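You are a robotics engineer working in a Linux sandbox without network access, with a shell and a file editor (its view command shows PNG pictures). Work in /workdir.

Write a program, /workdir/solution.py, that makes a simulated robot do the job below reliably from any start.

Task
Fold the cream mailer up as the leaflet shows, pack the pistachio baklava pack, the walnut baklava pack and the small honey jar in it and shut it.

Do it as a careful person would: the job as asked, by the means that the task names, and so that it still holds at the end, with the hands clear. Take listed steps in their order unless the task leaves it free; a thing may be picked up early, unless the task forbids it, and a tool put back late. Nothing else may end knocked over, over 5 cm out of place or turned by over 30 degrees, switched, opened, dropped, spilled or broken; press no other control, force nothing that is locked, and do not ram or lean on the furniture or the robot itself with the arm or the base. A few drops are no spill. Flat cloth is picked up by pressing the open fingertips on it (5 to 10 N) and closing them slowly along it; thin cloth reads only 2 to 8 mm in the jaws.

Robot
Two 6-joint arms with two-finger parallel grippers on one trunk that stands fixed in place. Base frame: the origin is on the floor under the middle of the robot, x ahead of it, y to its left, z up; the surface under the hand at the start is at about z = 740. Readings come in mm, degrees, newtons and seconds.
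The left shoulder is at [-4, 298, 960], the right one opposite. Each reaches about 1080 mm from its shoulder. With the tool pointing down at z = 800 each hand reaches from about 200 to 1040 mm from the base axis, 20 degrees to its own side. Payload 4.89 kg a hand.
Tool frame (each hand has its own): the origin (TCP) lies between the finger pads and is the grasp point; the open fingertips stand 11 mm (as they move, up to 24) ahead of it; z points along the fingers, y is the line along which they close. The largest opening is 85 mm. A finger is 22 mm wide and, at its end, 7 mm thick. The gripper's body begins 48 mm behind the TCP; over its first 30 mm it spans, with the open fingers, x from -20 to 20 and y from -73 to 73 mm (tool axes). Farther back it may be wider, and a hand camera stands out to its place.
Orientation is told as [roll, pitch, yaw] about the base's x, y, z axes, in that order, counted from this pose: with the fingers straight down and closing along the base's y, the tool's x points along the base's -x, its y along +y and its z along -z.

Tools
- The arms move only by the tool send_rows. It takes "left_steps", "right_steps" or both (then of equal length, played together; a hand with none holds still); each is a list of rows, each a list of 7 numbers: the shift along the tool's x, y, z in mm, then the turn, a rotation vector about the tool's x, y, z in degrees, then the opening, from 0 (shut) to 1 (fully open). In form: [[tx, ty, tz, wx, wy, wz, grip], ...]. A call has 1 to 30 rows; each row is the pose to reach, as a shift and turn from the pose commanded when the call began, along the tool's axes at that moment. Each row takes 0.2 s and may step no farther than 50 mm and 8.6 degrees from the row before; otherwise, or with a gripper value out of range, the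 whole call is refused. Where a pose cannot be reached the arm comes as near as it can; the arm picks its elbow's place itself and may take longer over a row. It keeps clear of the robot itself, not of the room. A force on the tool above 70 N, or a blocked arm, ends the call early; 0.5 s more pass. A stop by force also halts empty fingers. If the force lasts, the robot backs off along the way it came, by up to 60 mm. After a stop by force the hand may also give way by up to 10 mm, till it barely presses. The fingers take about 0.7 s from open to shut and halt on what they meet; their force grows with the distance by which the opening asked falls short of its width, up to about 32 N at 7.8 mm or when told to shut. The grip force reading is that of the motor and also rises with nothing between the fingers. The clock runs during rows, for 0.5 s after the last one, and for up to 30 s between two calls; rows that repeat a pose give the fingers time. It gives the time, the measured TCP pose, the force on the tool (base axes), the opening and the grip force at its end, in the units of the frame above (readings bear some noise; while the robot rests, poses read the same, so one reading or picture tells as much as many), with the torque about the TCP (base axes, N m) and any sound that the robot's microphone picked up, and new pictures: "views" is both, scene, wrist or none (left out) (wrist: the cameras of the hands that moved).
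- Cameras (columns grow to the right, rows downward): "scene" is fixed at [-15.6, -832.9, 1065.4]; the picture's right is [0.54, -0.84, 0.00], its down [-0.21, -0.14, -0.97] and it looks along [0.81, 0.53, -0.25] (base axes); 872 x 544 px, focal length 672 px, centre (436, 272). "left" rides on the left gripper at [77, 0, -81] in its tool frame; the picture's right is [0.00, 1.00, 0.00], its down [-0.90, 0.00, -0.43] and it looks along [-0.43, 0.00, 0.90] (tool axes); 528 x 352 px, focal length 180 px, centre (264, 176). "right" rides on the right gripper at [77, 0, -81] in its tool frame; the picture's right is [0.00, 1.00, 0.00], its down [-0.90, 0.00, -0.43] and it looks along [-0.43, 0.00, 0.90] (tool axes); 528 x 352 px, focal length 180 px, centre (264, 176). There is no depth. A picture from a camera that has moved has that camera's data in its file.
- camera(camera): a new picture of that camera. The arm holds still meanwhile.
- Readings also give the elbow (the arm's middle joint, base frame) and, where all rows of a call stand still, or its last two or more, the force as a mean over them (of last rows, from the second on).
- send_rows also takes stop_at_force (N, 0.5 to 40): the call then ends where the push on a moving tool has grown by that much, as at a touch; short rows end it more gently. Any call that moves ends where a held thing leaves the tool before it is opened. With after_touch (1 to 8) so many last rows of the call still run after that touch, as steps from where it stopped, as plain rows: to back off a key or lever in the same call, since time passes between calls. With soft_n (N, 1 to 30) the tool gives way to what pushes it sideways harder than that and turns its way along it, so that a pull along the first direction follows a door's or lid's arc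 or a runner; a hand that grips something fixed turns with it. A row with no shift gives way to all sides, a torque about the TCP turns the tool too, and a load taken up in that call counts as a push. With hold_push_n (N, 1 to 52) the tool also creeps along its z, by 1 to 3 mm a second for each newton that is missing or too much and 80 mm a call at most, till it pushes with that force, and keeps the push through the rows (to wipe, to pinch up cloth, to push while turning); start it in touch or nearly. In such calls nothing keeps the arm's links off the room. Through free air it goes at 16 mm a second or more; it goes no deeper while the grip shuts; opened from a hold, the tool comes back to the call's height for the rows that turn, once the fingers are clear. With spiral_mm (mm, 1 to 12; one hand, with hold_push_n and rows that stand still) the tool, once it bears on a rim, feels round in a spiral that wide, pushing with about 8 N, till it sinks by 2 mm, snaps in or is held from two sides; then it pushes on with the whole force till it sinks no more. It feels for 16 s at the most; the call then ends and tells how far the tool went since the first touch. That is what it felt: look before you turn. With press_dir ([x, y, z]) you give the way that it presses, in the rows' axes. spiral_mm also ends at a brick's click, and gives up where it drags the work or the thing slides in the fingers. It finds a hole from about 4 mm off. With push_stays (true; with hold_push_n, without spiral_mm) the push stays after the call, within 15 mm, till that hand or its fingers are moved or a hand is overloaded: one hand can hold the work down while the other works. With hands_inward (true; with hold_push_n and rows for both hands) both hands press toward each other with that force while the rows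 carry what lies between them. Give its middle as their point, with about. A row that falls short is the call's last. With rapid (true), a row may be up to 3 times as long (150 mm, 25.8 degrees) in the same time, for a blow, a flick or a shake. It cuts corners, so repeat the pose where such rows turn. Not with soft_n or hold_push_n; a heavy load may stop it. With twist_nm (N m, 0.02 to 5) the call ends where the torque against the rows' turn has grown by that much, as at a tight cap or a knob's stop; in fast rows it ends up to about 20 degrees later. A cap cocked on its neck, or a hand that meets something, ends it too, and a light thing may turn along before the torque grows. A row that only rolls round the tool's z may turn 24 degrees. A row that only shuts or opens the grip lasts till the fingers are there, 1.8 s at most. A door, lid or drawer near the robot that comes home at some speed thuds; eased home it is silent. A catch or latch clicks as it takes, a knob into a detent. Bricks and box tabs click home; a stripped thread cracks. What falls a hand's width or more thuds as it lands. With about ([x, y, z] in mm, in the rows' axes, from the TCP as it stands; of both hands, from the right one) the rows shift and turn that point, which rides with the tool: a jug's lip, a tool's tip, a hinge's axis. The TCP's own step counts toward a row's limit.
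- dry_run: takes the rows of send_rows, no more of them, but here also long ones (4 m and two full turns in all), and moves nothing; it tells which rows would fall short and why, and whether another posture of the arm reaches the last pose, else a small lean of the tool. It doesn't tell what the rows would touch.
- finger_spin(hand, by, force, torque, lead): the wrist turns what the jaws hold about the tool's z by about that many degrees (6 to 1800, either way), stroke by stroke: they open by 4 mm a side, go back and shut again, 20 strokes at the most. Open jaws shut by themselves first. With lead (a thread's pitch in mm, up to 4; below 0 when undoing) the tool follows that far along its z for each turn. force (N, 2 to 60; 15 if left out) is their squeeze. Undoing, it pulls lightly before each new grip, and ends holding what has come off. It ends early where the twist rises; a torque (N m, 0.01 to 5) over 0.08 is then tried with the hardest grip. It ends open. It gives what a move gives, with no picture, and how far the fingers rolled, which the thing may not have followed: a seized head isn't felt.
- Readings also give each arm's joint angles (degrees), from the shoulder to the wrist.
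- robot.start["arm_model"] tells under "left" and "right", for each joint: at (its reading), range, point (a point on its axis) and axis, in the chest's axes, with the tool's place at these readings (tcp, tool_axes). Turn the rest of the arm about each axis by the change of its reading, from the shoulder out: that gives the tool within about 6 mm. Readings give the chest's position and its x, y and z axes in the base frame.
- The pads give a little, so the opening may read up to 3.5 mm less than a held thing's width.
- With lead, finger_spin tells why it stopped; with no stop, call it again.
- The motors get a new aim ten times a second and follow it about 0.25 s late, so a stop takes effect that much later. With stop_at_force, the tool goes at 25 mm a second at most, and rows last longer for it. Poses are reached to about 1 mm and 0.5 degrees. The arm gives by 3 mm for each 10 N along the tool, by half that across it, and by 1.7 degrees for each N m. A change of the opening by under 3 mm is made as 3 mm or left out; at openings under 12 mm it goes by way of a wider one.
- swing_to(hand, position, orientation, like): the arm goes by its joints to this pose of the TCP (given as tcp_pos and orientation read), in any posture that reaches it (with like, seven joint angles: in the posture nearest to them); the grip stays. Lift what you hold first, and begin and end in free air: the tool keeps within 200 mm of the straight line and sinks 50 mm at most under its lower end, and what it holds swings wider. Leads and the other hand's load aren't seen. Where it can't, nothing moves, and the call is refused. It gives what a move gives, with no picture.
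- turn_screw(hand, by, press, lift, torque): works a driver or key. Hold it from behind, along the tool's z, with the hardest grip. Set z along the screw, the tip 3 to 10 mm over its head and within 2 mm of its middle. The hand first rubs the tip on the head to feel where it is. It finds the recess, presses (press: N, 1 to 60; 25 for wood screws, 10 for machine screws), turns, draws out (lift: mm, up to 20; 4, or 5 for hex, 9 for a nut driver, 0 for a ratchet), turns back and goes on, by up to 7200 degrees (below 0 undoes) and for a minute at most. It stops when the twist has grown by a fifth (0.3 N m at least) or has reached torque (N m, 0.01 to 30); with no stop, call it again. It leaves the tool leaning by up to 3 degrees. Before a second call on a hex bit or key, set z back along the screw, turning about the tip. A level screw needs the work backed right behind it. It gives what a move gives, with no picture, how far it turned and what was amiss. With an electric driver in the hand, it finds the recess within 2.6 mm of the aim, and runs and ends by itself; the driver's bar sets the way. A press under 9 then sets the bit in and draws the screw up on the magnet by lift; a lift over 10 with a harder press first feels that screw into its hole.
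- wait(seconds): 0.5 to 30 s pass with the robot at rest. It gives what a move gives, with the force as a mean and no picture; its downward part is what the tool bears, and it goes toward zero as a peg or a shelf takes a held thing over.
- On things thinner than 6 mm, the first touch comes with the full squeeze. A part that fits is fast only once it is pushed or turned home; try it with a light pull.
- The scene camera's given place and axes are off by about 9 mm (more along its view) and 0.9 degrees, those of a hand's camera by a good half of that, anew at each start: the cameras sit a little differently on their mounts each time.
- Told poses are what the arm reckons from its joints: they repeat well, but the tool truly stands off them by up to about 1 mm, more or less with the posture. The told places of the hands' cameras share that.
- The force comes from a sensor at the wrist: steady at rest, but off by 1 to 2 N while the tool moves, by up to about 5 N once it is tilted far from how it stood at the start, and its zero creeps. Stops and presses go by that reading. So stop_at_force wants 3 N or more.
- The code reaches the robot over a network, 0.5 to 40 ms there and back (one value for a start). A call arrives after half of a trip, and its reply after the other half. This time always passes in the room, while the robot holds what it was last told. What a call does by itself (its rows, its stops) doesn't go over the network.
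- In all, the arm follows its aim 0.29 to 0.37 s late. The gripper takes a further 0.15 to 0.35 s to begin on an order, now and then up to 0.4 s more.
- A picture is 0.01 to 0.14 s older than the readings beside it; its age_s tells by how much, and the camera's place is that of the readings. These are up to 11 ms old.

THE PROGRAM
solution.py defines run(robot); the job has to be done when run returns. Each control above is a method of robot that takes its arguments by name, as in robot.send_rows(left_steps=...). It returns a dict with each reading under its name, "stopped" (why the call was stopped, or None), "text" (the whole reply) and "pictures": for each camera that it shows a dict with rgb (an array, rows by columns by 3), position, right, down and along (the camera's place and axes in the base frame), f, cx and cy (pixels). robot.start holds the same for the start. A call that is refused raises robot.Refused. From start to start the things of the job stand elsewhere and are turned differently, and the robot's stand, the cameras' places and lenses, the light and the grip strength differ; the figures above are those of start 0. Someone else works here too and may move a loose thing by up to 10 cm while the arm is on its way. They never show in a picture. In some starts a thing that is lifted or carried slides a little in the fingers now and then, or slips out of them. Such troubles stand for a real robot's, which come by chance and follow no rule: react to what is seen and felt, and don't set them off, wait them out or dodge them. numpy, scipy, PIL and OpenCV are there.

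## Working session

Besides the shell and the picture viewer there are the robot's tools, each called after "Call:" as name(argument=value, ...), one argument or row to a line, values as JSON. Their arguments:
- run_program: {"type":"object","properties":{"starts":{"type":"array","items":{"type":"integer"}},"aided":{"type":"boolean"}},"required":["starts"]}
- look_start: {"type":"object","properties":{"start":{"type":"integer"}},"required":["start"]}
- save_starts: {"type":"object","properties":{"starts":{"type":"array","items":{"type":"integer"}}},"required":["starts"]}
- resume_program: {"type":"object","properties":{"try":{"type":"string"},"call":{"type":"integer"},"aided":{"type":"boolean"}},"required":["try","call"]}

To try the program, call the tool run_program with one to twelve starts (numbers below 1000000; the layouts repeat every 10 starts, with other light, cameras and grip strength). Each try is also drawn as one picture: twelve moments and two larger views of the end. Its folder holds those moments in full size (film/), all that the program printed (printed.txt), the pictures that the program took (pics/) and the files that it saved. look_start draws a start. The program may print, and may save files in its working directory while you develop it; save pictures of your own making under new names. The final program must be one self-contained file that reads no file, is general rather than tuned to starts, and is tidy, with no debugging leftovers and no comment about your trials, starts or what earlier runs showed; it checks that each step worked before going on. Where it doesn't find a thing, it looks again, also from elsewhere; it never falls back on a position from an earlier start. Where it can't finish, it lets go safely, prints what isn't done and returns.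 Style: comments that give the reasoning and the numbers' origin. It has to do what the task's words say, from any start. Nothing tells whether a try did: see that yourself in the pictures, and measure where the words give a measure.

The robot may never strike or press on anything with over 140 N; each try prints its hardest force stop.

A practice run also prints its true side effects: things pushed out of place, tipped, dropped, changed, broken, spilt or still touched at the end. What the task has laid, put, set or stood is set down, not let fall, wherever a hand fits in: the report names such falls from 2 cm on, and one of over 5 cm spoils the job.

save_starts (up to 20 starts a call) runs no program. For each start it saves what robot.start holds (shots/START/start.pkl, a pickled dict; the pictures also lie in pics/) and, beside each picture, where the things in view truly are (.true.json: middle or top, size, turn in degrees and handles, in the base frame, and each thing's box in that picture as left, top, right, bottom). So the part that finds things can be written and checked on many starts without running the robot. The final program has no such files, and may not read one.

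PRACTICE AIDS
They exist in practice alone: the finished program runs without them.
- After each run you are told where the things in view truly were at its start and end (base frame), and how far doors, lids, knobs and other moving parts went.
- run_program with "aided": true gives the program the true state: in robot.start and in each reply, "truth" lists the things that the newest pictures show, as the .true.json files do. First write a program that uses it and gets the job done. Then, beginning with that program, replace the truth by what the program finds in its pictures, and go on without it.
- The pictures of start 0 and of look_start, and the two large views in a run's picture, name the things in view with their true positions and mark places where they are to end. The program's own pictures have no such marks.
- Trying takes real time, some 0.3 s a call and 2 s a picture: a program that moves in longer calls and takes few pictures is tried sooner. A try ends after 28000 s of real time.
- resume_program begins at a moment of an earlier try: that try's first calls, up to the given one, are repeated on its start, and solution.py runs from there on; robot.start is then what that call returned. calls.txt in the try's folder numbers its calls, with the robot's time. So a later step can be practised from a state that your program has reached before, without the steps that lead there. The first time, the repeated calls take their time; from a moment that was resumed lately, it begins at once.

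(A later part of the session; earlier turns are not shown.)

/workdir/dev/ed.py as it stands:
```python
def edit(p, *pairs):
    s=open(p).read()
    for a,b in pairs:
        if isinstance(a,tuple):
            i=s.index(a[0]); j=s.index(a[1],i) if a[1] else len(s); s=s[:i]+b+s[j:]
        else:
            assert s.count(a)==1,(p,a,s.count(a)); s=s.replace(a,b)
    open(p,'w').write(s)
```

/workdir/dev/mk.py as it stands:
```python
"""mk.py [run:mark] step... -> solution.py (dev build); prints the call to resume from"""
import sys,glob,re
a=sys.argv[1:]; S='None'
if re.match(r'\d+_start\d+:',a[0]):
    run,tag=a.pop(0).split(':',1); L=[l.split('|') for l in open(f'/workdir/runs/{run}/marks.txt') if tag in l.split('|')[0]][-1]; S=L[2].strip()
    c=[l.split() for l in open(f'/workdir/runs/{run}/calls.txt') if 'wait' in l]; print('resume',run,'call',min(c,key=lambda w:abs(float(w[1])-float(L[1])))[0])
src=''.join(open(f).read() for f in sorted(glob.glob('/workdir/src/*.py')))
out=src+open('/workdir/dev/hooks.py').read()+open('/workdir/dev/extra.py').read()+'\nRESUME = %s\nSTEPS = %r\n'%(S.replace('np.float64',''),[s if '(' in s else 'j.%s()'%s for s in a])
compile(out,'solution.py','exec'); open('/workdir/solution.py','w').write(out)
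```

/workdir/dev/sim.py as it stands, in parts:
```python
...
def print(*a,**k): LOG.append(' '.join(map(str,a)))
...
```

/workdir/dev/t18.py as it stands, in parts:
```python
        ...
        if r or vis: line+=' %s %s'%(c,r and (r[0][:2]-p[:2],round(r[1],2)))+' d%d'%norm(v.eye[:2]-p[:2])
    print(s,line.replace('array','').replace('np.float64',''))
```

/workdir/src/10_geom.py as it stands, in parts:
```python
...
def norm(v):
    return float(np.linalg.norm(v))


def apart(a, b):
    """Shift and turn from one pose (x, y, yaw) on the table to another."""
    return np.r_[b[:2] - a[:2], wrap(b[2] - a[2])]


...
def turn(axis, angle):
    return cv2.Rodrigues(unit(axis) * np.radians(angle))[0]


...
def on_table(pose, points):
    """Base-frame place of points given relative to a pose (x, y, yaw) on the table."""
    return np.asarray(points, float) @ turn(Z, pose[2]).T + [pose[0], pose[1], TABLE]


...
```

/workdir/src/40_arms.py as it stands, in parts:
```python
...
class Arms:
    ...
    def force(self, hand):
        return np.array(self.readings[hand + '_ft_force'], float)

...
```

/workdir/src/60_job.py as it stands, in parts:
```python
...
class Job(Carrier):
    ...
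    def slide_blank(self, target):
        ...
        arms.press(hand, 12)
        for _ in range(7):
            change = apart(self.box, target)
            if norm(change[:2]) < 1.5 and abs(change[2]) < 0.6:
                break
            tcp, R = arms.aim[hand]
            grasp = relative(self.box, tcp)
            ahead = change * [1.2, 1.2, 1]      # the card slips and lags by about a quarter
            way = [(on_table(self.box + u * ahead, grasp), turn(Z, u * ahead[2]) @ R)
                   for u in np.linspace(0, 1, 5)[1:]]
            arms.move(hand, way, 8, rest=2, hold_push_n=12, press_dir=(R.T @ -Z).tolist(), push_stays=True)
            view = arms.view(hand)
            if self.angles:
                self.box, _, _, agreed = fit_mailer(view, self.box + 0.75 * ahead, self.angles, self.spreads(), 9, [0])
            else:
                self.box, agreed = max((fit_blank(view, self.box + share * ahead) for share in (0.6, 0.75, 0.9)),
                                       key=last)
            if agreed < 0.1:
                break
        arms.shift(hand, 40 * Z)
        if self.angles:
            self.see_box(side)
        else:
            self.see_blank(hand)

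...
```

Call:
run_program(
  starts=[29,23,28,30,36,33],
  aided=true,
)

```text
start 29: the program ran to its end; ended at 712 s after 325 calls; force stops 0; side effects: none; picture: runs/058_start29/film.png
truly, at the start (base frame, mm): cream mailer middle [746.0, 281.0, 741.0], turned -82.0 degrees; pistachio baklava pack middle [931.0, 489.0, 754.0], turned 4.0 degrees; cream mailer inside top [750.0, 281.0, 743.0], turned -82.0 degrees; walnut baklava pack middle [735.0, 563.0, 754.0], turned 151.0 degrees; small honey jar middle [735.0, 10.0, 756.0], turned -177.0 degrees; cream mailer right front ear middle [677.0, 155.0, 741.0], turned to -0.0 degrees (shut 90.0, open 0.0); cream mailer right inner wall middle [772.0, 92.0, 741.0], turned to 0.0 degrees (shut 90.0, open 0.0); cream mailer right wall top middle [767.0, 125.0, 741.0], turned to 0.0 degrees (shut 90.0, open 0.0); cream mailer right outer wall middle [763.0, 158.0, 741.0], turned to -0.0 degrees (shut 90.0, open 0.0); cream mailer front wall middle [660.0, 269.0, 741.0], turned to 0.0 degrees (shut 90.0, open 0.0); cream mailer left front ear middle [645.0, 383.0, 741.0], turned to -0.0 degrees (shut 90.0, open 0.0); cream mailer right back ear middle [846.0, 179.0, 741.0], turned to 0.0 degrees (shut 90.0, open 0.0); cream mailer left wall top middle [724.0, 437.0, 741.0], turned to 0.0 degrees (shut 90.0, open 0.0); cream mailer left inner wall middle [719.0, 470.0, 741.0], turned to 0.0 degrees (shut 90.0, open 0.0); cream mailer left outer wall middle [728.0, 404.0, 741.0], turned to -0.0 degrees (shut 90.0, open 0.0); cream mailer back wall middle [832.0, 293.0, 741.0], turned to -0.0 degrees (shut 90.0, open 0.0)
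truly, at the end (base frame, mm): cream mailer middle [688.0, 296.0, 741.0], turned -81.0 degrees; pistachio baklava pack middle [693.0, 243.0, 757.0], turned 8.0 degrees; cream mailer inside top [692.0, 297.0, 743.0], turned -81.0 degrees; walnut baklava pack middle [691.0, 288.0, 757.0], turned -172.0 degrees; small honey jar middle [735.0, 10.0, 756.0], turned -177.0 degrees; cream mailer tuck flap middle [751.0, 306.0, 939.0], turned to -0.0 degrees (shut 90.0, open 0.0); cream mailer front wall middle [633.0, 287.0, 772.0], turned to 90.0 degrees (shut 90.0, open 0.0); cream mailer left wall top middle [674.0, 385.0, 803.0], turned to 85.7 degrees (shut 90.0, open 0.0); cream mailer left lid wing middle [727.0, 408.0, 858.0], turned to 8.6 degrees (shut 90.0, open 0.0); cream mailer left inner wall middle [674.0, 381.0, 773.0], turned to 93.6 degrees (shut 90.0, open 0.0); cream mailer left outer wall middle [673.0, 388.0, 772.0], turned to 89.6 degrees (shut 90.0, open 0.0); cream mailer lid middle [747.0, 306.0, 857.0], turned to -1.5 degrees (shut 90.0, open 0.0); cream mailer right wall top middle [703.0, 207.0, 802.0], turned to 92.0 degrees (shut 90.0, open 0.0); cream mailer left back ear middle [705.0, 390.0, 771.0], turned to 89.5 degrees (shut 90.0, open 0.0); cream mailer right lid wing middle [765.0, 203.0, 858.0], turned to -1.4 degrees (shut 90.0, open 0.0); cream mailer right outer wall middle [704.0, 204.0, 772.0], turned to 89.5 degrees (shut 90.0, open 0.0)
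truly, parts that move: cream mailer right front ear turns from 90 (shut) to 0 (open) degrees: -0 at the start, -43.2 to 163.1 on the way, 89.5 at the end; cream mailer right inner wall turns from 90 (shut) to 0 (open) degrees: 0 at the start, 0 to 109.3 on the way, 87.3 at the end; cream mailer right wall top turns from 90 (shut) to 0 (open) degrees: 0 at the start, 0 to 98.9 on the way, 92 at the end; cream mailer right outer wall turns from 90 (shut) to 0 (open) degrees: -0 at the start, -0 to 90.4 on the way, 89.5 at the end; cream mailer front wall turns from 90 (shut) to 0 (open) degrees: 0 at the start, 0 to 150.6 on the way, 90 at the end; cream mailer left front ear turns from 90 (shut) to 0 (open) degrees: -0 at the start, -43.2 to 164.1 on the way, 89.5 at the end; cream mailer right back ear turns from 90 (shut) to 0 (open) degrees: 0 at the start, -16.8 to 157.2 on the way, 89.5 at the end; cream mailer left wall top turns from 90 (shut) to 0 (open) degrees: 0 at the start, -0.1 to 92.3 on the way, 85.7 at the end
TROUBLE j.pack(JAR) the small honey jar is not in the box

start 23: the program ran to its end; ended at 746 s after 326 calls; force stops 0; side effects: none; picture: runs/058_start23/film.png
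truly, at the start (base frame, mm): cream mailer middle [660.0, -375.0, 741.0], turned -128.0 degrees; pistachio baklava pack middle [987.0, -53.0, 754.0], turned 8.0 degrees; cream mailer inside top [663.0, -377.0, 743.0], turned -128.0 degrees; walnut baklava pack middle [1085.0, -209.0, 754.0], turned 170.0 degrees; small honey jar middle [465.0, -541.0, 756.0], turned -106.0 degrees; cream mailer right inner wall middle [543.0, -527.0, 741.0], turned to 0.0 degrees (shut 90.0, open 0.0); cream mailer right wall top middle [564.0, -500.0, 741.0], turned to 0.0 degrees (shut 90.0, open 0.0); cream mailer right outer wall middle [584.0, -473.0, 741.0], turned to -0.0 degrees (shut 90.0, open 0.0); cream mailer right back ear middle [658.0, -518.0, 741.0], turned to 0.0 degrees (shut 90.0, open 0.0); cream mailer right front ear middle [522.0, -414.0, 741.0], turned to -0.0 degrees (shut 90.0, open 0.0); cream mailer right lid wing middle [733.0, -563.0, 741.0], turned to 0.0 degrees (shut 90.0, open 0.0); cream mailer back wall middle [729.0, -428.0, 741.0], turned to -0.0 degrees (shut 90.0, open 0.0); cream mailer front wall middle [591.0, -322.0, 741.0], turned to 0.0 degrees (shut 90.0, open 0.0); cream mailer left front ear middle [662.0, -232.0, 741.0], turned to -0.0 degrees (shut 90.0, open 0.0); cream mailer left inner wall middle [776.0, -223.0, 741.0], turned to 0.0 degrees (shut 90.0, open 0.0); cream mailer lid middle [797.0, -480.0, 741.0], turned to -0.0 degrees (shut 90.0, open 0.0)
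truly, at the end (base frame, mm): cream mailer middle [706.0, -317.0, 741.0], turned -106.0 degrees; pistachio baklava pack middle [715.0, -266.0, 757.0], turned -16.0 degrees; cream mailer inside top [710.0, -318.0, 743.0], turned -106.0 degrees; walnut baklava pack middle [703.0, -310.0, 757.0], turned 164.0 degrees; small honey jar middle [691.0, -359.0, 759.0], turned 0.0 degrees; cream mailer right wall top middle [681.0, -403.0, 802.0], turned to 92.5 degrees (shut 90.0, open 0.0); cream mailer front wall middle [652.0, -301.0, 772.0], turned to 89.5 degrees (shut 90.0, open 0.0); cream mailer tuck flap middle [654.0, -302.0, 771.0], turned to 88.1 degrees (shut 90.0, open 0.0); cream mailer lid middle [707.0, -317.0, 800.0], turned to 91.5 degrees (shut 90.0, open 0.0); cream mailer right lid wing middle [684.0, -396.0, 778.0], turned to 89.0 degrees (shut 90.0, open 0.0); cream mailer right outer wall middle [680.0, -406.0, 772.0], turned to 89.6 degrees (shut 90.0, open 0.0); cream mailer right inner wall middle [682.0, -400.0, 772.0], turned to 86.8 degrees (shut 90.0, open 0.0); cream mailer left wall top middle [731.0, -230.0, 802.0], turned to 92.9 degrees (shut 90.0, open 0.0); cream mailer left lid wing middle [730.0, -238.0, 778.0], turned to 89.0 degrees (shut 90.0, open 0.0); cream mailer left inner wall middle [730.0, -234.0, 772.0], turned to 86.4 degrees (shut 90.0, open 0.0); cream mailer back wall middle [760.0, -332.0, 772.0], turned to 90.9 degrees (shut 90.0, open 0.0)
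truly, parts that move: cream mailer right inner wall turns from 90 (shut) to 0 (open) degrees: 0 at the start, 0 to 109.1 on the way, 86.8 at the end; cream mailer right wall top turns from 90 (shut) to 0 (open) degrees: 0 at the start, -0.1 to 99 on the way, 92.5 at the end; cream mailer right outer wall turns from 90 (shut) to 0 (open) degrees: -0 at the start, -0 to 90.4 on the way, 89.6 at the end; cream mailer right back ear turns from 90 (shut) to 0 (open) degrees: 0 at the start, -34.9 to 158 on the way, 89.5 at the end; cream mailer right front ear turns from 90 (shut) to 0 (open) degrees: -0 at the start, -44.1 to 164.6 on the way, 89.5 at the end; cream mailer right lid wing turns from 90 (shut) to 0 (open) degrees: 0 at the start, 0 to 93.4 on the way, 89 at the end; cream mailer back wall turns from 90 (shut) to 0 (open) degrees: -0 at the start, -1.6 to 148.6 on the way, 90.9 at the end; cream mailer front wall turns from 90 (shut) to 0 (open) degrees: 0 at the start, 0 to 150.8 on the way, 89.5 at the end

start 28: the program ran to its end; ended at 731 s after 311 calls; force stops 0; side effects: none; picture: runs/058_start28/film.png
truly, at the start (base frame, mm): cream mailer middle [699.0, -322.0, 741.0], turned -126.0 degrees; pistachio baklava pack middle [934.0, -87.0, 754.0], turned -95.0 degrees; cream mailer inside top [702.0, -324.0, 743.0], turned -126.0 degrees; walnut baklava pack middle [978.0, -278.0, 754.0], turned -11.0 degrees; small honey jar middle [618.0, -639.0, 756.0], turned -164.0 degrees; cream mailer right inner wall middle [587.0, -477.0, 741.0], turned to 0.0 degrees (shut 90.0, open 0.0); cream mailer right front ear middle [562.0, -365.0, 741.0], turned to -0.0 degrees (shut 90.0, open 0.0); cream mailer right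 wall top middle [607.0, -450.0, 741.0], turned to 0.0 degrees (shut 90.0, open 0.0); cream mailer right outer wall middle [626.0, -422.0, 741.0], turned to -0.0 degrees (shut 90.0, open 0.0); cream mailer right back ear middle [701.0, -465.0, 741.0], turned to 0.0 degrees (shut 90.0, open 0.0); cream mailer left front ear middle [697.0, -178.0, 741.0], turned to -0.0 degrees (shut 90.0, open 0.0); cream mailer front wall middle [629.0, -271.0, 741.0], turned to 0.0 degrees (shut 90.0, open 0.0)
truly, at the end (base frame, mm): cream mailer middle [703.0, -320.0, 741.0], turned -106.0 degrees; pistachio baklava pack middle [718.0, -274.0, 757.0], turned 163.0 degrees; cream mailer inside top [706.0, -322.0, 743.0], turned -106.0 degrees; walnut baklava pack middle [706.0, -318.0, 757.0], turned -17.0 degrees; small honey jar middle [696.0, -367.0, 759.0], turned -60.0 degrees; cream mailer right wall top middle [677.0, -407.0, 802.0], turned to 92.3 degrees (shut 90.0, open 0.0); cream mailer front wall middle [648.0, -305.0, 772.0], turned to 89.5 degrees (shut 90.0, open 0.0); cream mailer tuck flap middle [651.0, -305.0, 771.0], turned to 88.1 degrees (shut 90.0, open 0.0); cream mailer lid middle [703.0, -321.0, 800.0], turned to 91.5 degrees (shut 90.0, open 0.0); cream mailer right lid wing middle [680.0, -400.0, 778.0], turned to 89.0 degrees (shut 90.0, open 0.0); cream mailer right outer wall middle [677.0, -410.0, 772.0], turned to 89.6 degrees (shut 90.0, open 0.0); cream mailer right inner wall middle [679.0, -403.0, 772.0], turned to 87.0 degrees (shut 90.0, open 0.0); cream mailer left wall top middle [728.0, -234.0, 802.0], turned to 93.0 degrees (shut 90.0, open 0.0); cream mailer left lid wing middle [726.0, -242.0, 778.0], turned to 89.0 degrees (shut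 90.0, open 0.0); cream mailer left inner wall middle [727.0, -237.0, 772.0], turned to 86.3 degrees (shut 90.0, open 0.0); cream mailer back wall middle [756.0, -336.0, 772.0], turned to 90.9 degrees (shut 90.0, open 0.0)
truly, parts that move: cream mailer right inner wall turns from 90 (shut) to 0 (open) degrees: 0 at the start, -0.2 to 109.1 on the way, 87 at the end; cream mailer right front ear turns from 90 (shut) to 0 (open) degrees: -0 at the start, -50.5 to 163.9 on the way, 89.5 at the end; cream mailer right wall top turns from 90 (shut) to 0 (open) degrees: 0 at the start, 0 to 98.7 on the way, 92.3 at the end; cream mailer right outer wall turns from 90 (shut) to 0 (open) degrees: -0 at the start, -0 to 90.4 on the way, 89.6 at the end; cream mailer right back ear turns from 90 (shut) to 0 (open) degrees: 0 at the start, -49.7 to 158.3 on the way, 89.5 at the end; cream mailer left front ear turns from 90 (shut) to 0 (open) degrees: -0 at the start, -50.5 to 162.6 on the way, 89.5 at the end; cream mailer front wall turns from 90 (shut) to 0 (open) degrees: 0 at the start, 0 to 152.5 on the way, 89.5 at the end; cream mailer back wall turns from 90 (shut) to 0 (open) degrees: -0 at the start, -1.4 to 152.3 on the way, 90.9 at the end

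start 30: the program ran to its end; ended at 173 s after 131 calls; force stops 0; side effects: none; picture: runs/058_start30/film.png
truly, at the start (base frame, mm): cream mailer middle [703.0, -388.0, 741.0], turned -131.0 degrees; pistachio baklava pack middle [865.0, -105.0, 754.0], turned -60.0 degrees; cream mailer inside top [706.0, -390.0, 743.0], turned -131.0 degrees; walnut baklava pack middle [1039.0, -184.0, 754.0], turned -22.0 degrees; small honey jar middle [434.0, -520.0, 756.0], turned 113.0 degrees; cream mailer right inner wall middle [579.0, -533.0, 741.0], turned to 0.0 degrees (shut 90.0, open 0.0); cream mailer right wall top middle [600.0, -508.0, 741.0], turned to 0.0 degrees (shut 90.0, open 0.0); cream mailer right front ear middle [563.0, -419.0, 741.0], turned to -0.0 degrees (shut 90.0, open 0.0); cream mailer right outer wall middle [623.0, -482.0, 741.0], turned to -0.0 degrees (shut 90.0, open 0.0); cream mailer right back ear middle [693.0, -531.0, 741.0], turned to 0.0 degrees (shut 90.0, open 0.0); cream mailer front wall middle [638.0, -331.0, 741.0], turned to 0.0 degrees (shut 90.0, open 0.0); cream mailer right lid wing middle [767.0, -580.0, 741.0], turned to 0.0 degrees (shut 90.0, open 0.0); cream mailer back wall middle [769.0, -445.0, 741.0], turned to -0.0 degrees (shut 90.0, open 0.0); cream mailer left front ear middle [713.0, -245.0, 741.0], turned to -0.0 degrees (shut 90.0, open 0.0)
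truly, at the end (base frame, mm): cream mailer middle [629.0, -285.0, 742.0], turned -137.0 degrees; pistachio baklava pack middle [865.0, -105.0, 754.0], turned -60.0 degrees; cream mailer inside top [632.0, -288.0, 743.0], turned -137.0 degrees; walnut baklava pack middle [654.0, -651.0, 754.0], turned -21.0 degrees; small honey jar middle [434.0, -520.0, 756.0], turned 113.0 degrees; cream mailer right front ear middle [487.0, -302.0, 742.0], turned to 0.1 degrees (shut 90.0, open 0.0); cream mailer right inner wall middle [490.0, -416.0, 742.0], turned to 0.0 degrees (shut 90.0, open 0.0); cream mailer right wall top middle [514.0, -394.0, 741.0], turned to -0.0 degrees (shut 90.0, open 0.0); cream mailer right outer wall middle [539.0, -370.0, 742.0], turned to -0.0 degrees (shut 90.0, open 0.0); cream mailer front wall middle [569.0, -222.0, 742.0], turned to 0.0 degrees (shut 90.0, open 0.0); cream mailer right back ear middle [605.0, -426.0, 742.0], turned to 0.1 degrees (shut 90.0, open 0.0); cream mailer back wall middle [689.0, -348.0, 742.0], turned to 0.0 degrees (shut 90.0, open 0.0); cream mailer right lid wing middle [672.0, -482.0, 742.0], turned to 0.0 degrees (shut 90.0, open 0.0); cream mailer left front ear middle [654.0, -144.0, 742.0], turned to -0.0 degrees (shut 90.0, open 0.0)
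truly, parts that move: cream mailer right inner wall turns from 90 (shut) to 0 (open) degrees: 0 at the start, 0 to 0.1 on the way, 0 at the end; cream mailer right wall top turns from 90 (shut) to 0 (open) degrees: 0 at the start, -0.1 to 0.1 on the way, -0 at the end; cream mailer right front ear turns from 90 (shut) to 0 (open) degrees: -0 at the start, -0 to 0.1 on the way, 0.1 at the end; cream mailer right outer wall turns from 90 (shut) to 0 (open) degrees: -0 at the start, -0 to -0 on the way, -0 at the end; cream mailer right back ear turns from 90 (shut) to 0 (open) degrees: 0 at the start, 0 to 0.1 on the way, 0.1 at the end; cream mailer front wall turns from 90 (shut) to 0 (open) degrees: 0 at the start, 0 to 0.1 on the way, 0 at the end; cream mailer right lid wing turns from 90 (shut) to 0 (open) degrees: 0 at the start, 0 to 0 on the way, 0 at the end; cream mailer back wall turns from 90 (shut) to 0 (open) degrees: -0 at the start, -0 to -0 on the way, 0 at the end
TROUBLE j.fold_up() the mailer is not at the table's edge

start 36: the program ran to its end; ended at 694 s after 280 calls; force stops 0; side effects: none; picture: runs/058_start36/film.png
truly, at the start (base frame, mm): cream mailer middle [781.0, 328.0, 741.0], turned -118.0 degrees; pistachio baklava pack middle [862.0, 684.0, 754.0], turned 170.0 degrees; cream mailer inside top [785.0, 326.0, 743.0], turned -118.0 degrees; walnut baklava pack middle [806.0, 579.0, 754.0], turned 102.0 degrees; small honey jar middle [786.0, -65.0, 756.0], turned 94.0 degrees; cream mailer right inner wall middle [691.0, 159.0, 741.0], turned to 0.0 degrees (shut 90.0, open 0.0); cream mailer right wall top middle [707.0, 189.0, 741.0], turned to 0.0 degrees (shut 90.0, open 0.0); cream mailer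 right outer wall middle [723.0, 219.0, 741.0], turned to -0.0 degrees (shut 90.0, open 0.0); cream mailer right front ear middle [651.0, 267.0, 741.0], turned to -0.0 degrees (shut 90.0, open 0.0); cream mailer right back ear middle [802.0, 186.0, 741.0], turned to 0.0 degrees (shut 90.0, open 0.0); cream mailer left front ear middle [760.0, 470.0, 742.0], turned to -0.0 degrees (shut 90.0, open 0.0); cream mailer front wall middle [705.0, 369.0, 742.0], turned to 0.0 degrees (shut 90.0, open 0.0); cream mailer right lid wing middle [884.0, 154.0, 741.0], turned to 0.0 degrees (shut 90.0, open 0.0)
truly, at the end (base frame, mm): cream mailer middle [740.0, 145.0, 741.0], turned -88.0 degrees; cream mailer left wall top middle [737.0, 235.0, 802.0], turned to 92.2 degrees (shut 90.0, open 0.0); cream mailer front wall middle [683.0, 143.0, 772.0], turned to 89.5 degrees (shut 90.0, open 0.0); cream mailer tuck flap middle [686.0, 144.0, 771.0], turned to 88.1 degrees (shut 90.0, open 0.0); cream mailer left lid wing middle [739.0, 227.0, 778.0], turned to 89.0 degrees (shut 90.0, open 0.0); cream mailer lid middle [741.0, 145.0, 800.0], turned to 91.5 degrees (shut 90.0, open 0.0); cream mailer left outer wall middle [737.0, 239.0, 772.0], turned to 89.6 degrees (shut 90.0, open 0.0); cream mailer left inner wall middle [738.0, 231.0, 772.0], turned to 87.1 degrees (shut 90.0, open 0.0); cream mailer right wall top middle [743.0, 55.0, 802.0], turned to 92.9 degrees (shut 90.0, open 0.0); cream mailer right inner wall middle [743.0, 59.0, 772.0], turned to 86.5 degrees (shut 90.0, open 0.0); cream mailer right outer wall middle [743.0, 52.0, 772.0], turned to 89.6 degrees (shut 90.0, open 0.0); cream mailer back wall middle [796.0, 147.0, 772.0], turned to 90.9 degrees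 (shut 90.0, open 0.0)
truly, parts that move: cream mailer right inner wall turns from 90 (shut) to 0 (open) degrees: 0 at the start, 0 to 108.6 on the way, 86.5 at the end; cream mailer right wall top turns from 90 (shut) to 0 (open) degrees: 0 at the start, 0 to 98.8 on the way, 92.9 at the end; cream mailer right outer wall turns from 90 (shut) to 0 (open) degrees: -0 at the start, -0 to 90.4 on the way, 89.6 at the end; cream mailer right front ear turns from 90 (shut) to 0 (open) degrees: -0 at the start, -47.7 to 163.9 on the way, 89.5 at the end; cream mailer right back ear turns from 90 (shut) to 0 (open) degrees: 0 at the start, -41.7 to 160.6 on the way, 89.5 at the end; cream mailer left front ear turns from 90 (shut) to 0 (open) degrees: -0 at the start, -47.7 to 164.5 on the way, 89.5 at the end; cream mailer front wall turns from 90 (shut) to 0 (open) degrees: 0 at the start, 0 to 151.8 on the way, 89.5 at the end; cream mailer right lid wing turns from 90 (shut) to 0 (open) degrees: 0 at the start, 0 to 92.6 on the way, 89 at the end

start 33: the program ran to its end; ended at 747 s after 310 calls; force stops 0; side effects: none; picture: runs/058_start33/film.png
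truly, at the start (base frame, mm): cream mailer middle [660.0, -375.0, 741.0], turned -128.0 degrees; pistachio baklava pack middle [987.0, -53.0, 754.0], turned 8.0 degrees; cream mailer inside top [663.0, -377.0, 743.0], turned -128.0 degrees; walnut baklava pack middle [1085.0, -209.0, 754.0], turned 170.0 degrees; small honey jar middle [465.0, -541.0, 756.0], turned -106.0 degrees; cream mailer right inner wall middle [543.0, -527.0, 741.0], turned to 0.0 degrees (shut 90.0, open 0.0); cream mailer right wall top middle [564.0, -500.0, 741.0], turned to 0.0 degrees (shut 90.0, open 0.0); cream mailer right outer wall middle [584.0, -473.0, 741.0], turned to -0.0 degrees (shut 90.0, open 0.0); cream mailer right front ear middle [522.0, -414.0, 741.0], turned to -0.0 degrees (shut 90.0, open 0.0); cream mailer right back ear middle [658.0, -518.0, 741.0], turned to 0.0 degrees (shut 90.0, open 0.0); cream mailer right lid wing middle [733.0, -563.0, 741.0], turned to 0.0 degrees (shut 90.0, open 0.0); cream mailer front wall middle [591.0, -322.0, 741.0], turned to 0.0 degrees (shut 90.0, open 0.0); cream mailer back wall middle [729.0, -428.0, 741.0], turned to -0.0 degrees (shut 90.0, open 0.0); cream mailer lid middle [797.0, -480.0, 741.0], turned to -0.0 degrees (shut 90.0, open 0.0); cream mailer left front ear middle [662.0, -232.0, 741.0], turned to -0.0 degrees (shut 90.0, open 0.0)
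truly, at the end (base frame, mm): cream mailer middle [706.0, -310.0, 741.0], turned -107.0 degrees; pistachio baklava pack middle [722.0, -264.0, 757.0], turned -17.0 degrees; cream mailer inside top [710.0, -311.0, 743.0], turned -107.0 degrees; walnut baklava pack middle [706.0, -305.0, 757.0], turned 163.0 degrees; small honey jar middle [695.0, -355.0, 759.0], turned -1.0 degrees; cream mailer right wall top middle [680.0, -396.0, 802.0], turned to 92.6 degrees (shut 90.0, open 0.0); cream mailer front wall middle [652.0, -293.0, 772.0], turned to 89.5 degrees (shut 90.0, open 0.0); cream mailer tuck flap middle [655.0, -294.0, 771.0], turned to 88.1 degrees (shut 90.0, open 0.0); cream mailer right lid wing middle [683.0, -389.0, 778.0], turned to 89.0 degrees (shut 90.0, open 0.0); cream mailer lid middle [707.0, -310.0, 800.0], turned to 91.5 degrees (shut 90.0, open 0.0); cream mailer right outer wall middle [679.0, -400.0, 772.0], turned to 89.6 degrees (shut 90.0, open 0.0); cream mailer right inner wall middle [681.0, -393.0, 772.0], turned to 86.8 degrees (shut 90.0, open 0.0); cream mailer left wall top middle [733.0, -224.0, 802.0], turned to 93.2 degrees (shut 90.0, open 0.0); cream mailer left lid wing middle [732.0, -232.0, 778.0], turned to 89.0 degrees (shut 90.0, open 0.0); cream mailer left inner wall middle [732.0, -228.0, 772.0], turned to 86.2 degrees (shut 90.0, open 0.0); cream mailer back wall middle [760.0, -327.0, 772.0], turned to 90.9 degrees (shut 90.0, open 0.0)
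truly, parts that move: cream mailer right inner wall turns from 90 (shut) to 0 (open) degrees: 0 at the start, 0 to 109.4 on the way, 86.8 at the end; cream mailer right wall top turns from 90 (shut) to 0 (open) degrees: 0 at the start, -0.1 to 98.6 on the way, 92.6 at the end; cream mailer right outer wall turns from 90 (shut) to 0 (open) degrees: -0 at the start, -0 to 90.4 on the way, 89.6 at the end; cream mailer right front ear turns from 90 (shut) to 0 (open) degrees: -0 at the start, -50.7 to 164.1 on the way, 89.5 at the end; cream mailer right back ear turns from 90 (shut) to 0 (open) degrees: 0 at the start, -44.8 to 161 on the way, 89.5 at the end; cream mailer right lid wing turns from 90 (shut) to 0 (open) degrees: 0 at the start, 0 to 94.2 on the way, 89 at the end; cream mailer front wall turns from 90 (shut) to 0 (open) degrees: 0 at the start, 0 to 152.6 on the way, 89.5 at the end; cream mailer back wall turns from 90 (shut) to 0 (open) degrees: -0 at the start, -1.5 to 151 on the way, 90.9 at the end
```

```bash
cd /workdir; echo ---29; sed -n '/fold_up/,$p' runs/058_start29/log.txt | cut -c1-170 | sed 's/np.float64//; s/; the commanded.*//; s/baklava pack //'; echo ---30; sed -n '/put_things/,$p' runs/058_start30/log.txt | cut -c1-120; head -3 runs/058_start30/log.txt; echo; cut -c1-200 /tmp/a.txt | grep -v " ok "; grep -c " ok " /tmp/a.txt
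```

```text
---29
== j.fold_up() 425.9
see 14 l m 0.63 moved [-0.  2. -0.] err [-1. -1. -0.]  | tL=87 iL=93
  pick pistachio left 66.81701133615418 [ 0.2  0.  -1. ]
  seen (array([931.5, 490.2,   5.2]), (0.9495912806539509)) [1.2 2.1 0.7]
  gap 44.0 37.3
  held 15 off (tool) [ 1.4 -0.2  0.5] tilt 0
   ! stopped in row 6 (left hand): the force on the tool changed by as much as was asked
  down [ 0.9 -0.5  0.5] [0.5 0.2 1.1]
see 16 l m 0.62 moved [0. 1. 0.] err [-0.  0. -0.]  | 
  inside 17 pist ('0.94', array([18.6,  4.5])) true [19. -1. 17.]
see 18 l m 0.60 moved [10.  1.  0.] err [-1. -0. -1.]  | 
  inside 19 pist ('0.93', array([42.2,  3.5])) true [41.  -1.7 17. ]
== j.pack(PISTACHIO) 498.7
  pick walnut left 30.45361951286618 [ 0.  0. -1.]
  seen (array([733. , 564.4, 151.5]), (0.9360107459897212)) [-2.6  1.7  0.7]
  gap 44.0 37.3
  held 20 off (tool) [-2.1 -0.8  0.6] tilt 0
   ! stopped in row 6 (left hand): the force on the tool changed by as much as was asked
  down [0.2 0.2 0.9] [ 1.1 -0.2  0.4]
see 21 l m 0.58 moved [ 0. -0.  0.] err [-1. -0. -1.]  | 
  inside 22 waln ('0.95', array([-17.7,   4.8])) true [-19.    2.3  17. ]
see 23 l m 0.58 moved [ 4. -0.  0.] err [-1. -0. -1.]  | 
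  inside 24 waln ('0.97', array([3.4, 5.1])) true [ 4.   1.9 17. ]
== j.pack(WALNUT) 546.8
  pick small honey jar left 41.30464872514417 [ 0.2 -0.  -1. ]
  seen (array([735. ,  10.6,   0. ]), (0.5931562852800738)) [-1.  3.  0.]
  gap 41.6 37.0
  held 25 off (tool) [-1.  -0.5  1.2] tilt 0
   ! stopped in row 13 (left hand): the force on the tool changed by as much as was asked
  down [ 0.7  0.5 28.6] [-0.5 -0.6  0.8]
  held 26 off (tool) [ 0.5 -0.5  0.7] tilt 0
   ! stopped in row 6 (left hand): the force on the tool changed by as much as was asked
  down [ 0.5 -0.   0.7] [1.1 0.  1.1]
see 27 l m 0.58 moved [-32.   9.   2.] err [ 0. -0.  0.]  | 
  inside 28 smal ('0.66', array([256.6,  23.7])) true [260.1  26.9  16. ]
see 29 l m 0.57 moved [-0. -0. -0.] err [-0. -0.  0.]  | 
  inside 30 smal ('0.67', array([256.1,  24.4])) true [260.1  26.9  16. ]
  pick small honey jar left 59.21475361300103 [ 0.2 -0.  -1. ]
  seen (array([735.5,  10.7,   0. ]), (0.612206762643468)) [0.2 0.5 0. ]
  gap 41.6 37.1
  held 31 off (tool) [1.  0.4 0.3] tilt 0
   ! stopped in row 13 (left hand): the force on the tool changed by as much as was asked
  down [-0.1  0.1 28.4] [ 0.  -0.7  0.8]
  held 32 off (tool) [ 0.9 -0.2  0.3] tilt 0
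   ! stopped in row 6 (left hand): the force on the tool changed by as much as was asked
  down [ 0.2 -0.6  0.2] [0.7 0.  0.6]
see 33 l m 0.58 moved [-40.   4.   5.] err [0. 1. 1.]  | iR=87 wR=-1
  inside 34 smal ('0.66', array([296.8,  -4.2])) true [301.9   2.5  16. ]
see 35 l m 0.58 moved [-0. -1. -0.] err [ 0. -0.  0.]  | 
  inside 36 smal ('0.68', array([296.5,  -2.3])) true [301.9   2.5  16. ]
see 37 l m 0.54 moved [ 0. -1. -1.] err [-1. -2. -1.]  | tR=92 tL=86 iL=94
  pick small honey jar left 46.60705091530621 [ 0.2 -0.  -1. ]
  seen (array([735.4,  10. ,   0. ]), (0.5976672186006052)) [1. 0. 0.]
  gap 41.6 38.0
  held 38 off (tool) [ 1.2  0.5 -0. ] tilt 0
   ! stopped in row 13 (left hand): the force on the tool changed by as much as was asked
  down [ 0.2 -0.5 28.5] [ 0.2 -0.4  1.8]
  held 39 off (tool) [ 1.3 -0.7 -0.5] tilt 0
   ! stopped in row 6 (left hand): the force on the tool changed by as much as was asked
  down [0.4 0.3 0.2] [ 1.1 -0.2  1.1]
see 40 l m 0.60 moved [-45.   1.  10.] err [-0. -0.  0.]  | 
  inside 41 smal ('0.67', array([286.2,  -1.3])) true [289.8   1.7  16. ]
see 42 l m 0.58 moved [0. 0. 0.] err [-0.  0.  0.]  | 
  inside 43 smal ('0.67', array([286.1,  -2.4])) true [289.8   1.7  16. ]
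TROUBLE j.pack(JAR) the small honey jar is not in the box
---30
== j.put_things_ready() 54.9
edge [-117.2 -139.8]
   ! stopped in row 3 (right hand): the held thing left the tool; the commanded pose is now the measured one
edge [-48.8   3.1]
   ! stopped in row 3 (right hand): the held thing left the tool; the commanded pose is now the measured one
edge [-21.3   3. ]
   ! stopped in row 3 (right hand): the held thing left the tool; the commanded pose is now the measured one
edge [-14.    2.5]
   ! stopped in row 3 (right hand): the held thing left the tool; the commanded pose is now the measured one
edge [-8.4  2.2]
   ! stopped in row 3 (right hand): the held thing left the tool; the commanded pose is now the measured one
TROUBLE j.fold_up() the mailer is not at the table's edge
== j.survey() 27.0
place (array([ 627.3, -283.7, -135. ]), 1) (22.731182110031796, np.float64(36.45959184658627))
place (array([ 700.5, -328.7, -105. ]), 1) (26.651338746594774, 40)

r123 TROUBLE there is no place to put the pistachio baklava pack ready at one/put_things_ready/ready_place cpu 2 draws 0 {'reach': 28, 'spin': 110, 'stray': 0, 'arm-arm': 108, 'arm-hand': 74}
r135 TROUBLE there is no place to put the pistachio baklava pack ready at one/put_things_ready/ready_place cpu 3 draws 0 {'reach': 30, 'spin': 110, 'stray': 0, 'arm-arm': 161, 'arm-hand': 115}
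38
```

```bash
cd /workdir && cat > /tmp/e.py <<'E'
exec(open('dev/ed.py').read())
edit('src/60_job.py',
("            if agreed < 0.1:\n","            print('  slide', ahead, 'left', apart(self.box, target), 'agreed %.2f' % agreed, arms.force(hand), np.array(arms.readings[hand + '_moment']) @ turn(Z, self.box[2]) * 10)     # dev\n            if agreed < 0.1:\n"))
E
python3 /tmp/e.py; python3 dev/mk.py 058_start30:put_things "j.slide_blank(j.folding_place)" "j.slide_blank(j.folding_place)"
```

```text
resume 058_start30 call 31
```

Call:
resume_program(
  try="058_start30",
  call=31,
  aided=true,
)

```text
start 30: the program ran to its end; ended at 99 s after 34 calls; force stops 0; side effects: none; picture: runs/059_start30/film.png
truly, at the start (base frame, mm): cream mailer middle [703.0, -388.0, 741.0], turned -131.0 degrees; pistachio baklava pack middle [865.0, -105.0, 754.0], turned -60.0 degrees; cream mailer inside top [706.0, -390.0, 743.0], turned -131.0 degrees; walnut baklava pack middle [1039.0, -184.0, 754.0], turned -22.0 degrees; small honey jar middle [434.0, -520.0, 756.0], turned 113.0 degrees; cream mailer right inner wall middle [579.0, -533.0, 741.0], turned to 0.0 degrees (shut 90.0, open 0.0); cream mailer right wall top middle [600.0, -508.0, 741.0], turned to 0.0 degrees (shut 90.0, open 0.0); cream mailer right front ear middle [563.0, -419.0, 741.0], turned to -0.0 degrees (shut 90.0, open 0.0); cream mailer right outer wall middle [623.0, -482.0, 741.0], turned to -0.0 degrees (shut 90.0, open 0.0); cream mailer right back ear middle [693.0, -531.0, 741.0], turned to 0.0 degrees (shut 90.0, open 0.0); cream mailer front wall middle [638.0, -331.0, 741.0], turned to 0.0 degrees (shut 90.0, open 0.0); cream mailer right lid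 wing middle [767.0, -580.0, 741.0], turned to 0.0 degrees (shut 90.0, open 0.0); cream mailer back wall middle [769.0, -445.0, 741.0], turned to -0.0 degrees (shut 90.0, open 0.0); cream mailer left front ear middle [713.0, -245.0, 741.0], turned to -0.0 degrees (shut 90.0, open 0.0)
truly, at the end (base frame, mm): cream mailer middle [631.0, -288.0, 742.0], turned -139.0 degrees; pistachio baklava pack middle [865.0, -105.0, 754.0], turned -60.0 degrees; cream mailer inside top [634.0, -291.0, 743.0], turned -139.0 degrees; walnut baklava pack middle [654.0, -651.0, 754.0], turned -21.0 degrees; small honey jar middle [434.0, -520.0, 756.0], turned 113.0 degrees; cream mailer back wall middle [689.0, -353.0, 742.0], turned to 0.0 degrees (shut 90.0, open 0.0); cream mailer right back ear middle [601.0, -428.0, 742.0], turned to 0.1 degrees (shut 90.0, open 0.0); cream mailer right outer wall middle [538.0, -370.0, 742.0], turned to -0.0 degrees (shut 90.0, open 0.0); cream mailer lid middle [745.0, -417.0, 742.0], turned to -0.0 degrees (shut 90.0, open 0.0); cream mailer front wall middle [574.0, -223.0, 742.0], turned to 0.1 degrees (shut 90.0, open 0.0); cream mailer left back ear middle [774.0, -276.0, 742.0], turned to 0.0 degrees (shut 90.0, open 0.0); cream mailer left outer wall middle [724.0, -206.0, 741.0], turned to -0.0 degrees (shut 90.0, open 0.0); cream mailer right wall top middle [512.0, -392.0, 741.0], turned to -0.0 degrees (shut 90.0, open 0.0); cream mailer right lid wing middle [667.0, -487.0, 742.0], turned to 0.0 degrees (shut 90.0, open 0.0); cream mailer right front ear middle [488.0, -300.0, 742.0], turned to 0.0 degrees (shut 90.0, open 0.0); cream mailer left lid wing middle [824.0, -349.0, 742.0], turned to 0.0 degrees (shut 90.0, open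 0.0)
truly, parts that move: cream mailer right inner wall turns from 90 (shut) to 0 (open) degrees: 0 at the start, 0 to 0.1 on the way, 0 at the end; cream mailer right wall top turns from 90 (shut) to 0 (open) degrees: 0 at the start, 0 to 0 on the way, -0 at the end; cream mailer right front ear turns from 90 (shut) to 0 (open) degrees: -0 at the start, -0 to -0 on the way, 0 at the end; cream mailer right outer wall turns from 90 (shut) to 0 (open) degrees: -0 at the start, -0 to -0 on the way, -0 at the end; cream mailer right back ear turns from 90 (shut) to 0 (open) degrees: 0 at the start, 0 to 0.1 on the way, 0.1 at the end; cream mailer front wall turns from 90 (shut) to 0 (open) degrees: 0 at the start, 0 to 0.1 on the way, 0.1 at the end; cream mailer right lid wing turns from 90 (shut) to 0 (open) degrees: 0 at the start, 0 to 0 on the way, 0 at the end; cream mailer back wall turns from 90 (shut) to 0 (open) degrees: -0 at the start, -0 to -0 on the way, 0 at the end
```

```bash
cd /workdir; d=$(ls -d runs/*_start30 | tail -1); cut -c1-140 $d/log.txt
```

```text
  slide [-91.6 125.7  -4.3] left [ 0.2 -5.5  1.6] agreed 0.04 [ 2.9 -2.6  9.4] [-0.9 -0.9 -0.2]
   ! stopped in row 3 (right hand): the held thing left the tool; the commanded pose is now the measured one
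== j.slide_blank(j.folding_place) 73.1
  slide [-15.9  20.3  10.2] left [-9.1  9.6  6.8] agreed 0.22 [-1.7 -0.1 10.3] [-0.9 -0.2 -2.7]
  slide [-11.   11.6   6.8] left [-6.8  7.4  5.4] agreed 0.19 [-0.3 -0.7 11.2] [ 0.1 -0.1 -2.3]
  slide [-8.2  8.8  5.4] left [-6.   6.4  5. ] agreed 0.18 [-1.   1.1 12.4] [-1.2  0.7 -2.2]
  slide [-7.2  7.7  5. ] left [-5.9  5.6  4.6] agreed 0.14 [-1.5  1.5 10.9] [-0.3  0.8 -1.8]
  slide [-7.1  6.7  4.6] left [-5.6  5.3  4.3] agreed 0.16 [-1.2  1.  11.8] [-0.8  1.4 -1.8]
  slide [-6.7  6.4  4.3] left [-4.7  4.7  3.8] agreed 0.17 [ 1.1  3.3 11.5] [-1.1  0.7 -2.6]
  slide [-5.7  5.7  3.8] left [-4.5  5.1  3.6] agreed 0.17 [ 0.   2.4 11.7] [-1.1  1.3 -2.1]
   ! stopped in row 3 (right hand): the held thing left the tool; the commanded pose is now the measured one
== j.slide_blank(j.folding_place) 98.1
```

```bash
cd /workdir && cat > /tmp/e.py <<'E'
exec(open('dev/ed.py').read())
edit('src/60_job.py',
("""            way = [(on_table(self.box + u * ahead, grasp), turn(Z, u * ahead[2]) @ R)
                   for u in np.linspace(0, 1, 5)[1:]]
""","""            # The card only turns along while it slides, so a short way is made longer by small loops.
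            direct = norm(on_table(self.box + ahead, grasp) - tcp)
            loops = int(np.clip(np.ceil((8 * abs(change[2]) - direct) / 44), 0, 3))
            way = [(on_table(self.box + u * ahead, grasp + 7 * (Y - turn(Z, 360 * loops * u) @ Y)),
                    turn(Z, u * ahead[2]) @ R) for u in np.linspace(0, 1, max(8 * loops, 4) + 1)[1:]]
"""))
E
python3 /tmp/e.py; python3 dev/mk.py 058_start30:put_things "j.slide_blank(j.folding_place)" "j.slide_blank(j.folding_place)"; sed -n '/^def fit_blank/,/^def calibrate/p' src/30_vision.py
```

```text
resume 058_start30 call 31
def fit_blank(view, pose):
    """Pose of the flat blank refined on its rim, and the share of the rim that agrees."""
    for reach in (10, 8, 6, 4, 3, 2, 2):
        edges, start = rim_edges(view, pose, reach), pose
        for _ in range(2):
            pose = robust_step(lambda p: rim_misfit(view, p, edges), pose, reach / 3,
                               lambda p: (p - start) / 30)
    return pose, (abs(rim_misfit(view, pose, edges)) < 1.5).sum() / len(RIM)


def calibrate(views, poses):
```

Call:
resume_program(
  try="058_start30",
  call=31,
  aided=true,
)

```text
start 30: the program ran to its end; ended at 102 s after 30 calls; force stops 0; side effects: none; picture: runs/060_start30/film.png
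truly, at the start (base frame, mm): cream mailer middle [703.0, -388.0, 741.0], turned -131.0 degrees; pistachio baklava pack middle [865.0, -105.0, 754.0], turned -60.0 degrees; cream mailer inside top [706.0, -390.0, 743.0], turned -131.0 degrees; walnut baklava pack middle [1039.0, -184.0, 754.0], turned -22.0 degrees; small honey jar middle [434.0, -520.0, 756.0], turned 113.0 degrees; cream mailer right inner wall middle [579.0, -533.0, 741.0], turned to 0.0 degrees (shut 90.0, open 0.0); cream mailer right wall top middle [600.0, -508.0, 741.0], turned to 0.0 degrees (shut 90.0, open 0.0); cream mailer right front ear middle [563.0, -419.0, 741.0], turned to -0.0 degrees (shut 90.0, open 0.0); cream mailer right outer wall middle [623.0, -482.0, 741.0], turned to -0.0 degrees (shut 90.0, open 0.0); cream mailer right back ear middle [693.0, -531.0, 741.0], turned to 0.0 degrees (shut 90.0, open 0.0); cream mailer front wall middle [638.0, -331.0, 741.0], turned to 0.0 degrees (shut 90.0, open 0.0); cream mailer right lid wing middle [767.0, -580.0, 741.0], turned to 0.0 degrees (shut 90.0, open 0.0); cream mailer back wall middle [769.0, -445.0, 741.0], turned to -0.0 degrees (shut 90.0, open 0.0); cream mailer left front ear middle [713.0, -245.0, 741.0], turned to -0.0 degrees (shut 90.0, open 0.0)
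truly, at the end (base frame, mm): cream mailer middle [626.0, -284.0, 741.0], turned -136.0 degrees; pistachio baklava pack middle [865.0, -105.0, 754.0], turned -60.0 degrees; cream mailer inside top [629.0, -287.0, 743.0], turned -136.0 degrees; walnut baklava pack middle [654.0, -651.0, 754.0], turned -21.0 degrees; small honey jar middle [434.0, -520.0, 756.0], turned 113.0 degrees; cream mailer back wall middle [687.0, -346.0, 741.0], turned to -0.0 degrees (shut 90.0, open 0.0); cream mailer right back ear middle [604.0, -425.0, 742.0], turned to 0.0 degrees (shut 90.0, open 0.0); cream mailer right outer wall middle [538.0, -370.0, 741.0], turned to 0.0 degrees (shut 90.0, open 0.0); cream mailer lid middle [747.0, -407.0, 741.0], turned to 0.0 degrees (shut 90.0, open 0.0); cream mailer front wall middle [566.0, -222.0, 742.0], turned to 0.1 degrees (shut 90.0, open 0.0); cream mailer left back ear middle [768.0, -264.0, 742.0], turned to 0.0 degrees (shut 90.0, open 0.0); cream mailer left outer wall middle [715.0, -197.0, 742.0], turned to 0.0 degrees (shut 90.0, open 0.0); cream mailer right wall top middle [514.0, -394.0, 741.0], turned to -0.0 degrees (shut 90.0, open 0.0); cream mailer right lid wing middle [673.0, -480.0, 742.0], turned to 0.0 degrees (shut 90.0, open 0.0); cream mailer right front ear middle [484.0, -303.0, 742.0], turned to 0.0 degrees (shut 90.0, open 0.0); cream mailer left lid wing middle [822.0, -334.0, 742.0], turned to 0.0 degrees (shut 90.0, open 0.0)
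truly, parts that move: cream mailer right inner wall turns from 90 (shut) to 0 (open) degrees: 0 at the start, 0 to 0.1 on the way, 0 at the end; cream mailer right wall top turns from 90 (shut) to 0 (open) degrees: 0 at the start, 0 to 0 on the way, -0 at the end; cream mailer right front ear turns from 90 (shut) to 0 (open) degrees: -0 at the start, -0 to -0 on the way, 0 at the end; cream mailer right outer wall turns from 90 (shut) to 0 (open) degrees: -0 at the start, -0 to -0 on the way, 0 at the end; cream mailer right back ear turns from 90 (shut) to 0 (open) degrees: 0 at the start, 0 to 0 on the way, 0 at the end; cream mailer front wall turns from 90 (shut) to 0 (open) degrees: 0 at the start, 0 to 0.1 on the way, 0.1 at the end; cream mailer right lid wing turns from 90 (shut) to 0 (open) degrees: 0 at the start, 0 to 0 on the way, 0 at the end; cream mailer back wall turns from 90 (shut) to 0 (open) degrees: -0 at the start, -0 to -0 on the way, -0 at the end
```

```bash
cd /workdir; d=$(ls -d runs/*_start30 | tail -1); cut -c1-140 $d/log.txt; ls $d/pics/*.png | tr '\n' ' '
```

```text
  slide [-91.6 125.7  -4.3] left [ 3.5 -6.8  0.6] agreed 0.04 [ 3.2 -2.4 10.2] [-1.4 -0.9 -0.5]
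   ! stopped in row 3 (right hand): the held thing left the tool; the commanded pose is now the measured one
== j.slide_blank(j.folding_place) 72.8
  slide [-16.4  19.6  10.1] left [-8.8 11.9  5.9] agreed 0.23 [ 3.3  0.6 10.8] [-1.1  1.5 -1.4]
  slide [-10.5  14.3   5.9] left [-3.6  6.5  3.6] agreed 0.18 [ 1.8  0.2 10.8] [-0.3  1.6 -1.6]
  slide [-4.4  7.8  3.6] left [-2.1  2.9  1.9] agreed 0.17 [ 4.   0.5 11.5] [-2.  -0.2 -0.7]
  slide [-2.5  3.5  1.9] left [-2.5  0.6  1.1] agreed 0.17 [ 3.9  0.  11.3] [-1.1 -0.3 -0.5]
  slide [-2.9  0.7  1.1] left [0.4 0.3 0.4] agreed 0.16 [ 5.   1.5 12. ] [-0.5 -0.6 -0.5]
   ! stopped in row 3 (right hand): the held thing left the tool; the commanded pose is now the measured one
== j.slide_blank(j.folding_place) 100.5
runs/060_start30/pics/049_right.png runs/060_start30/pics/053_right.png runs/060_start30/pics/062_right.png runs/060_start30/pics/065_right.png runs/060_start30/pics/067_right.png runs/060_start30/pics/070_right.png runs/060_start30/pics/072_right.png runs/060_start30/pics/077_right.png 
```

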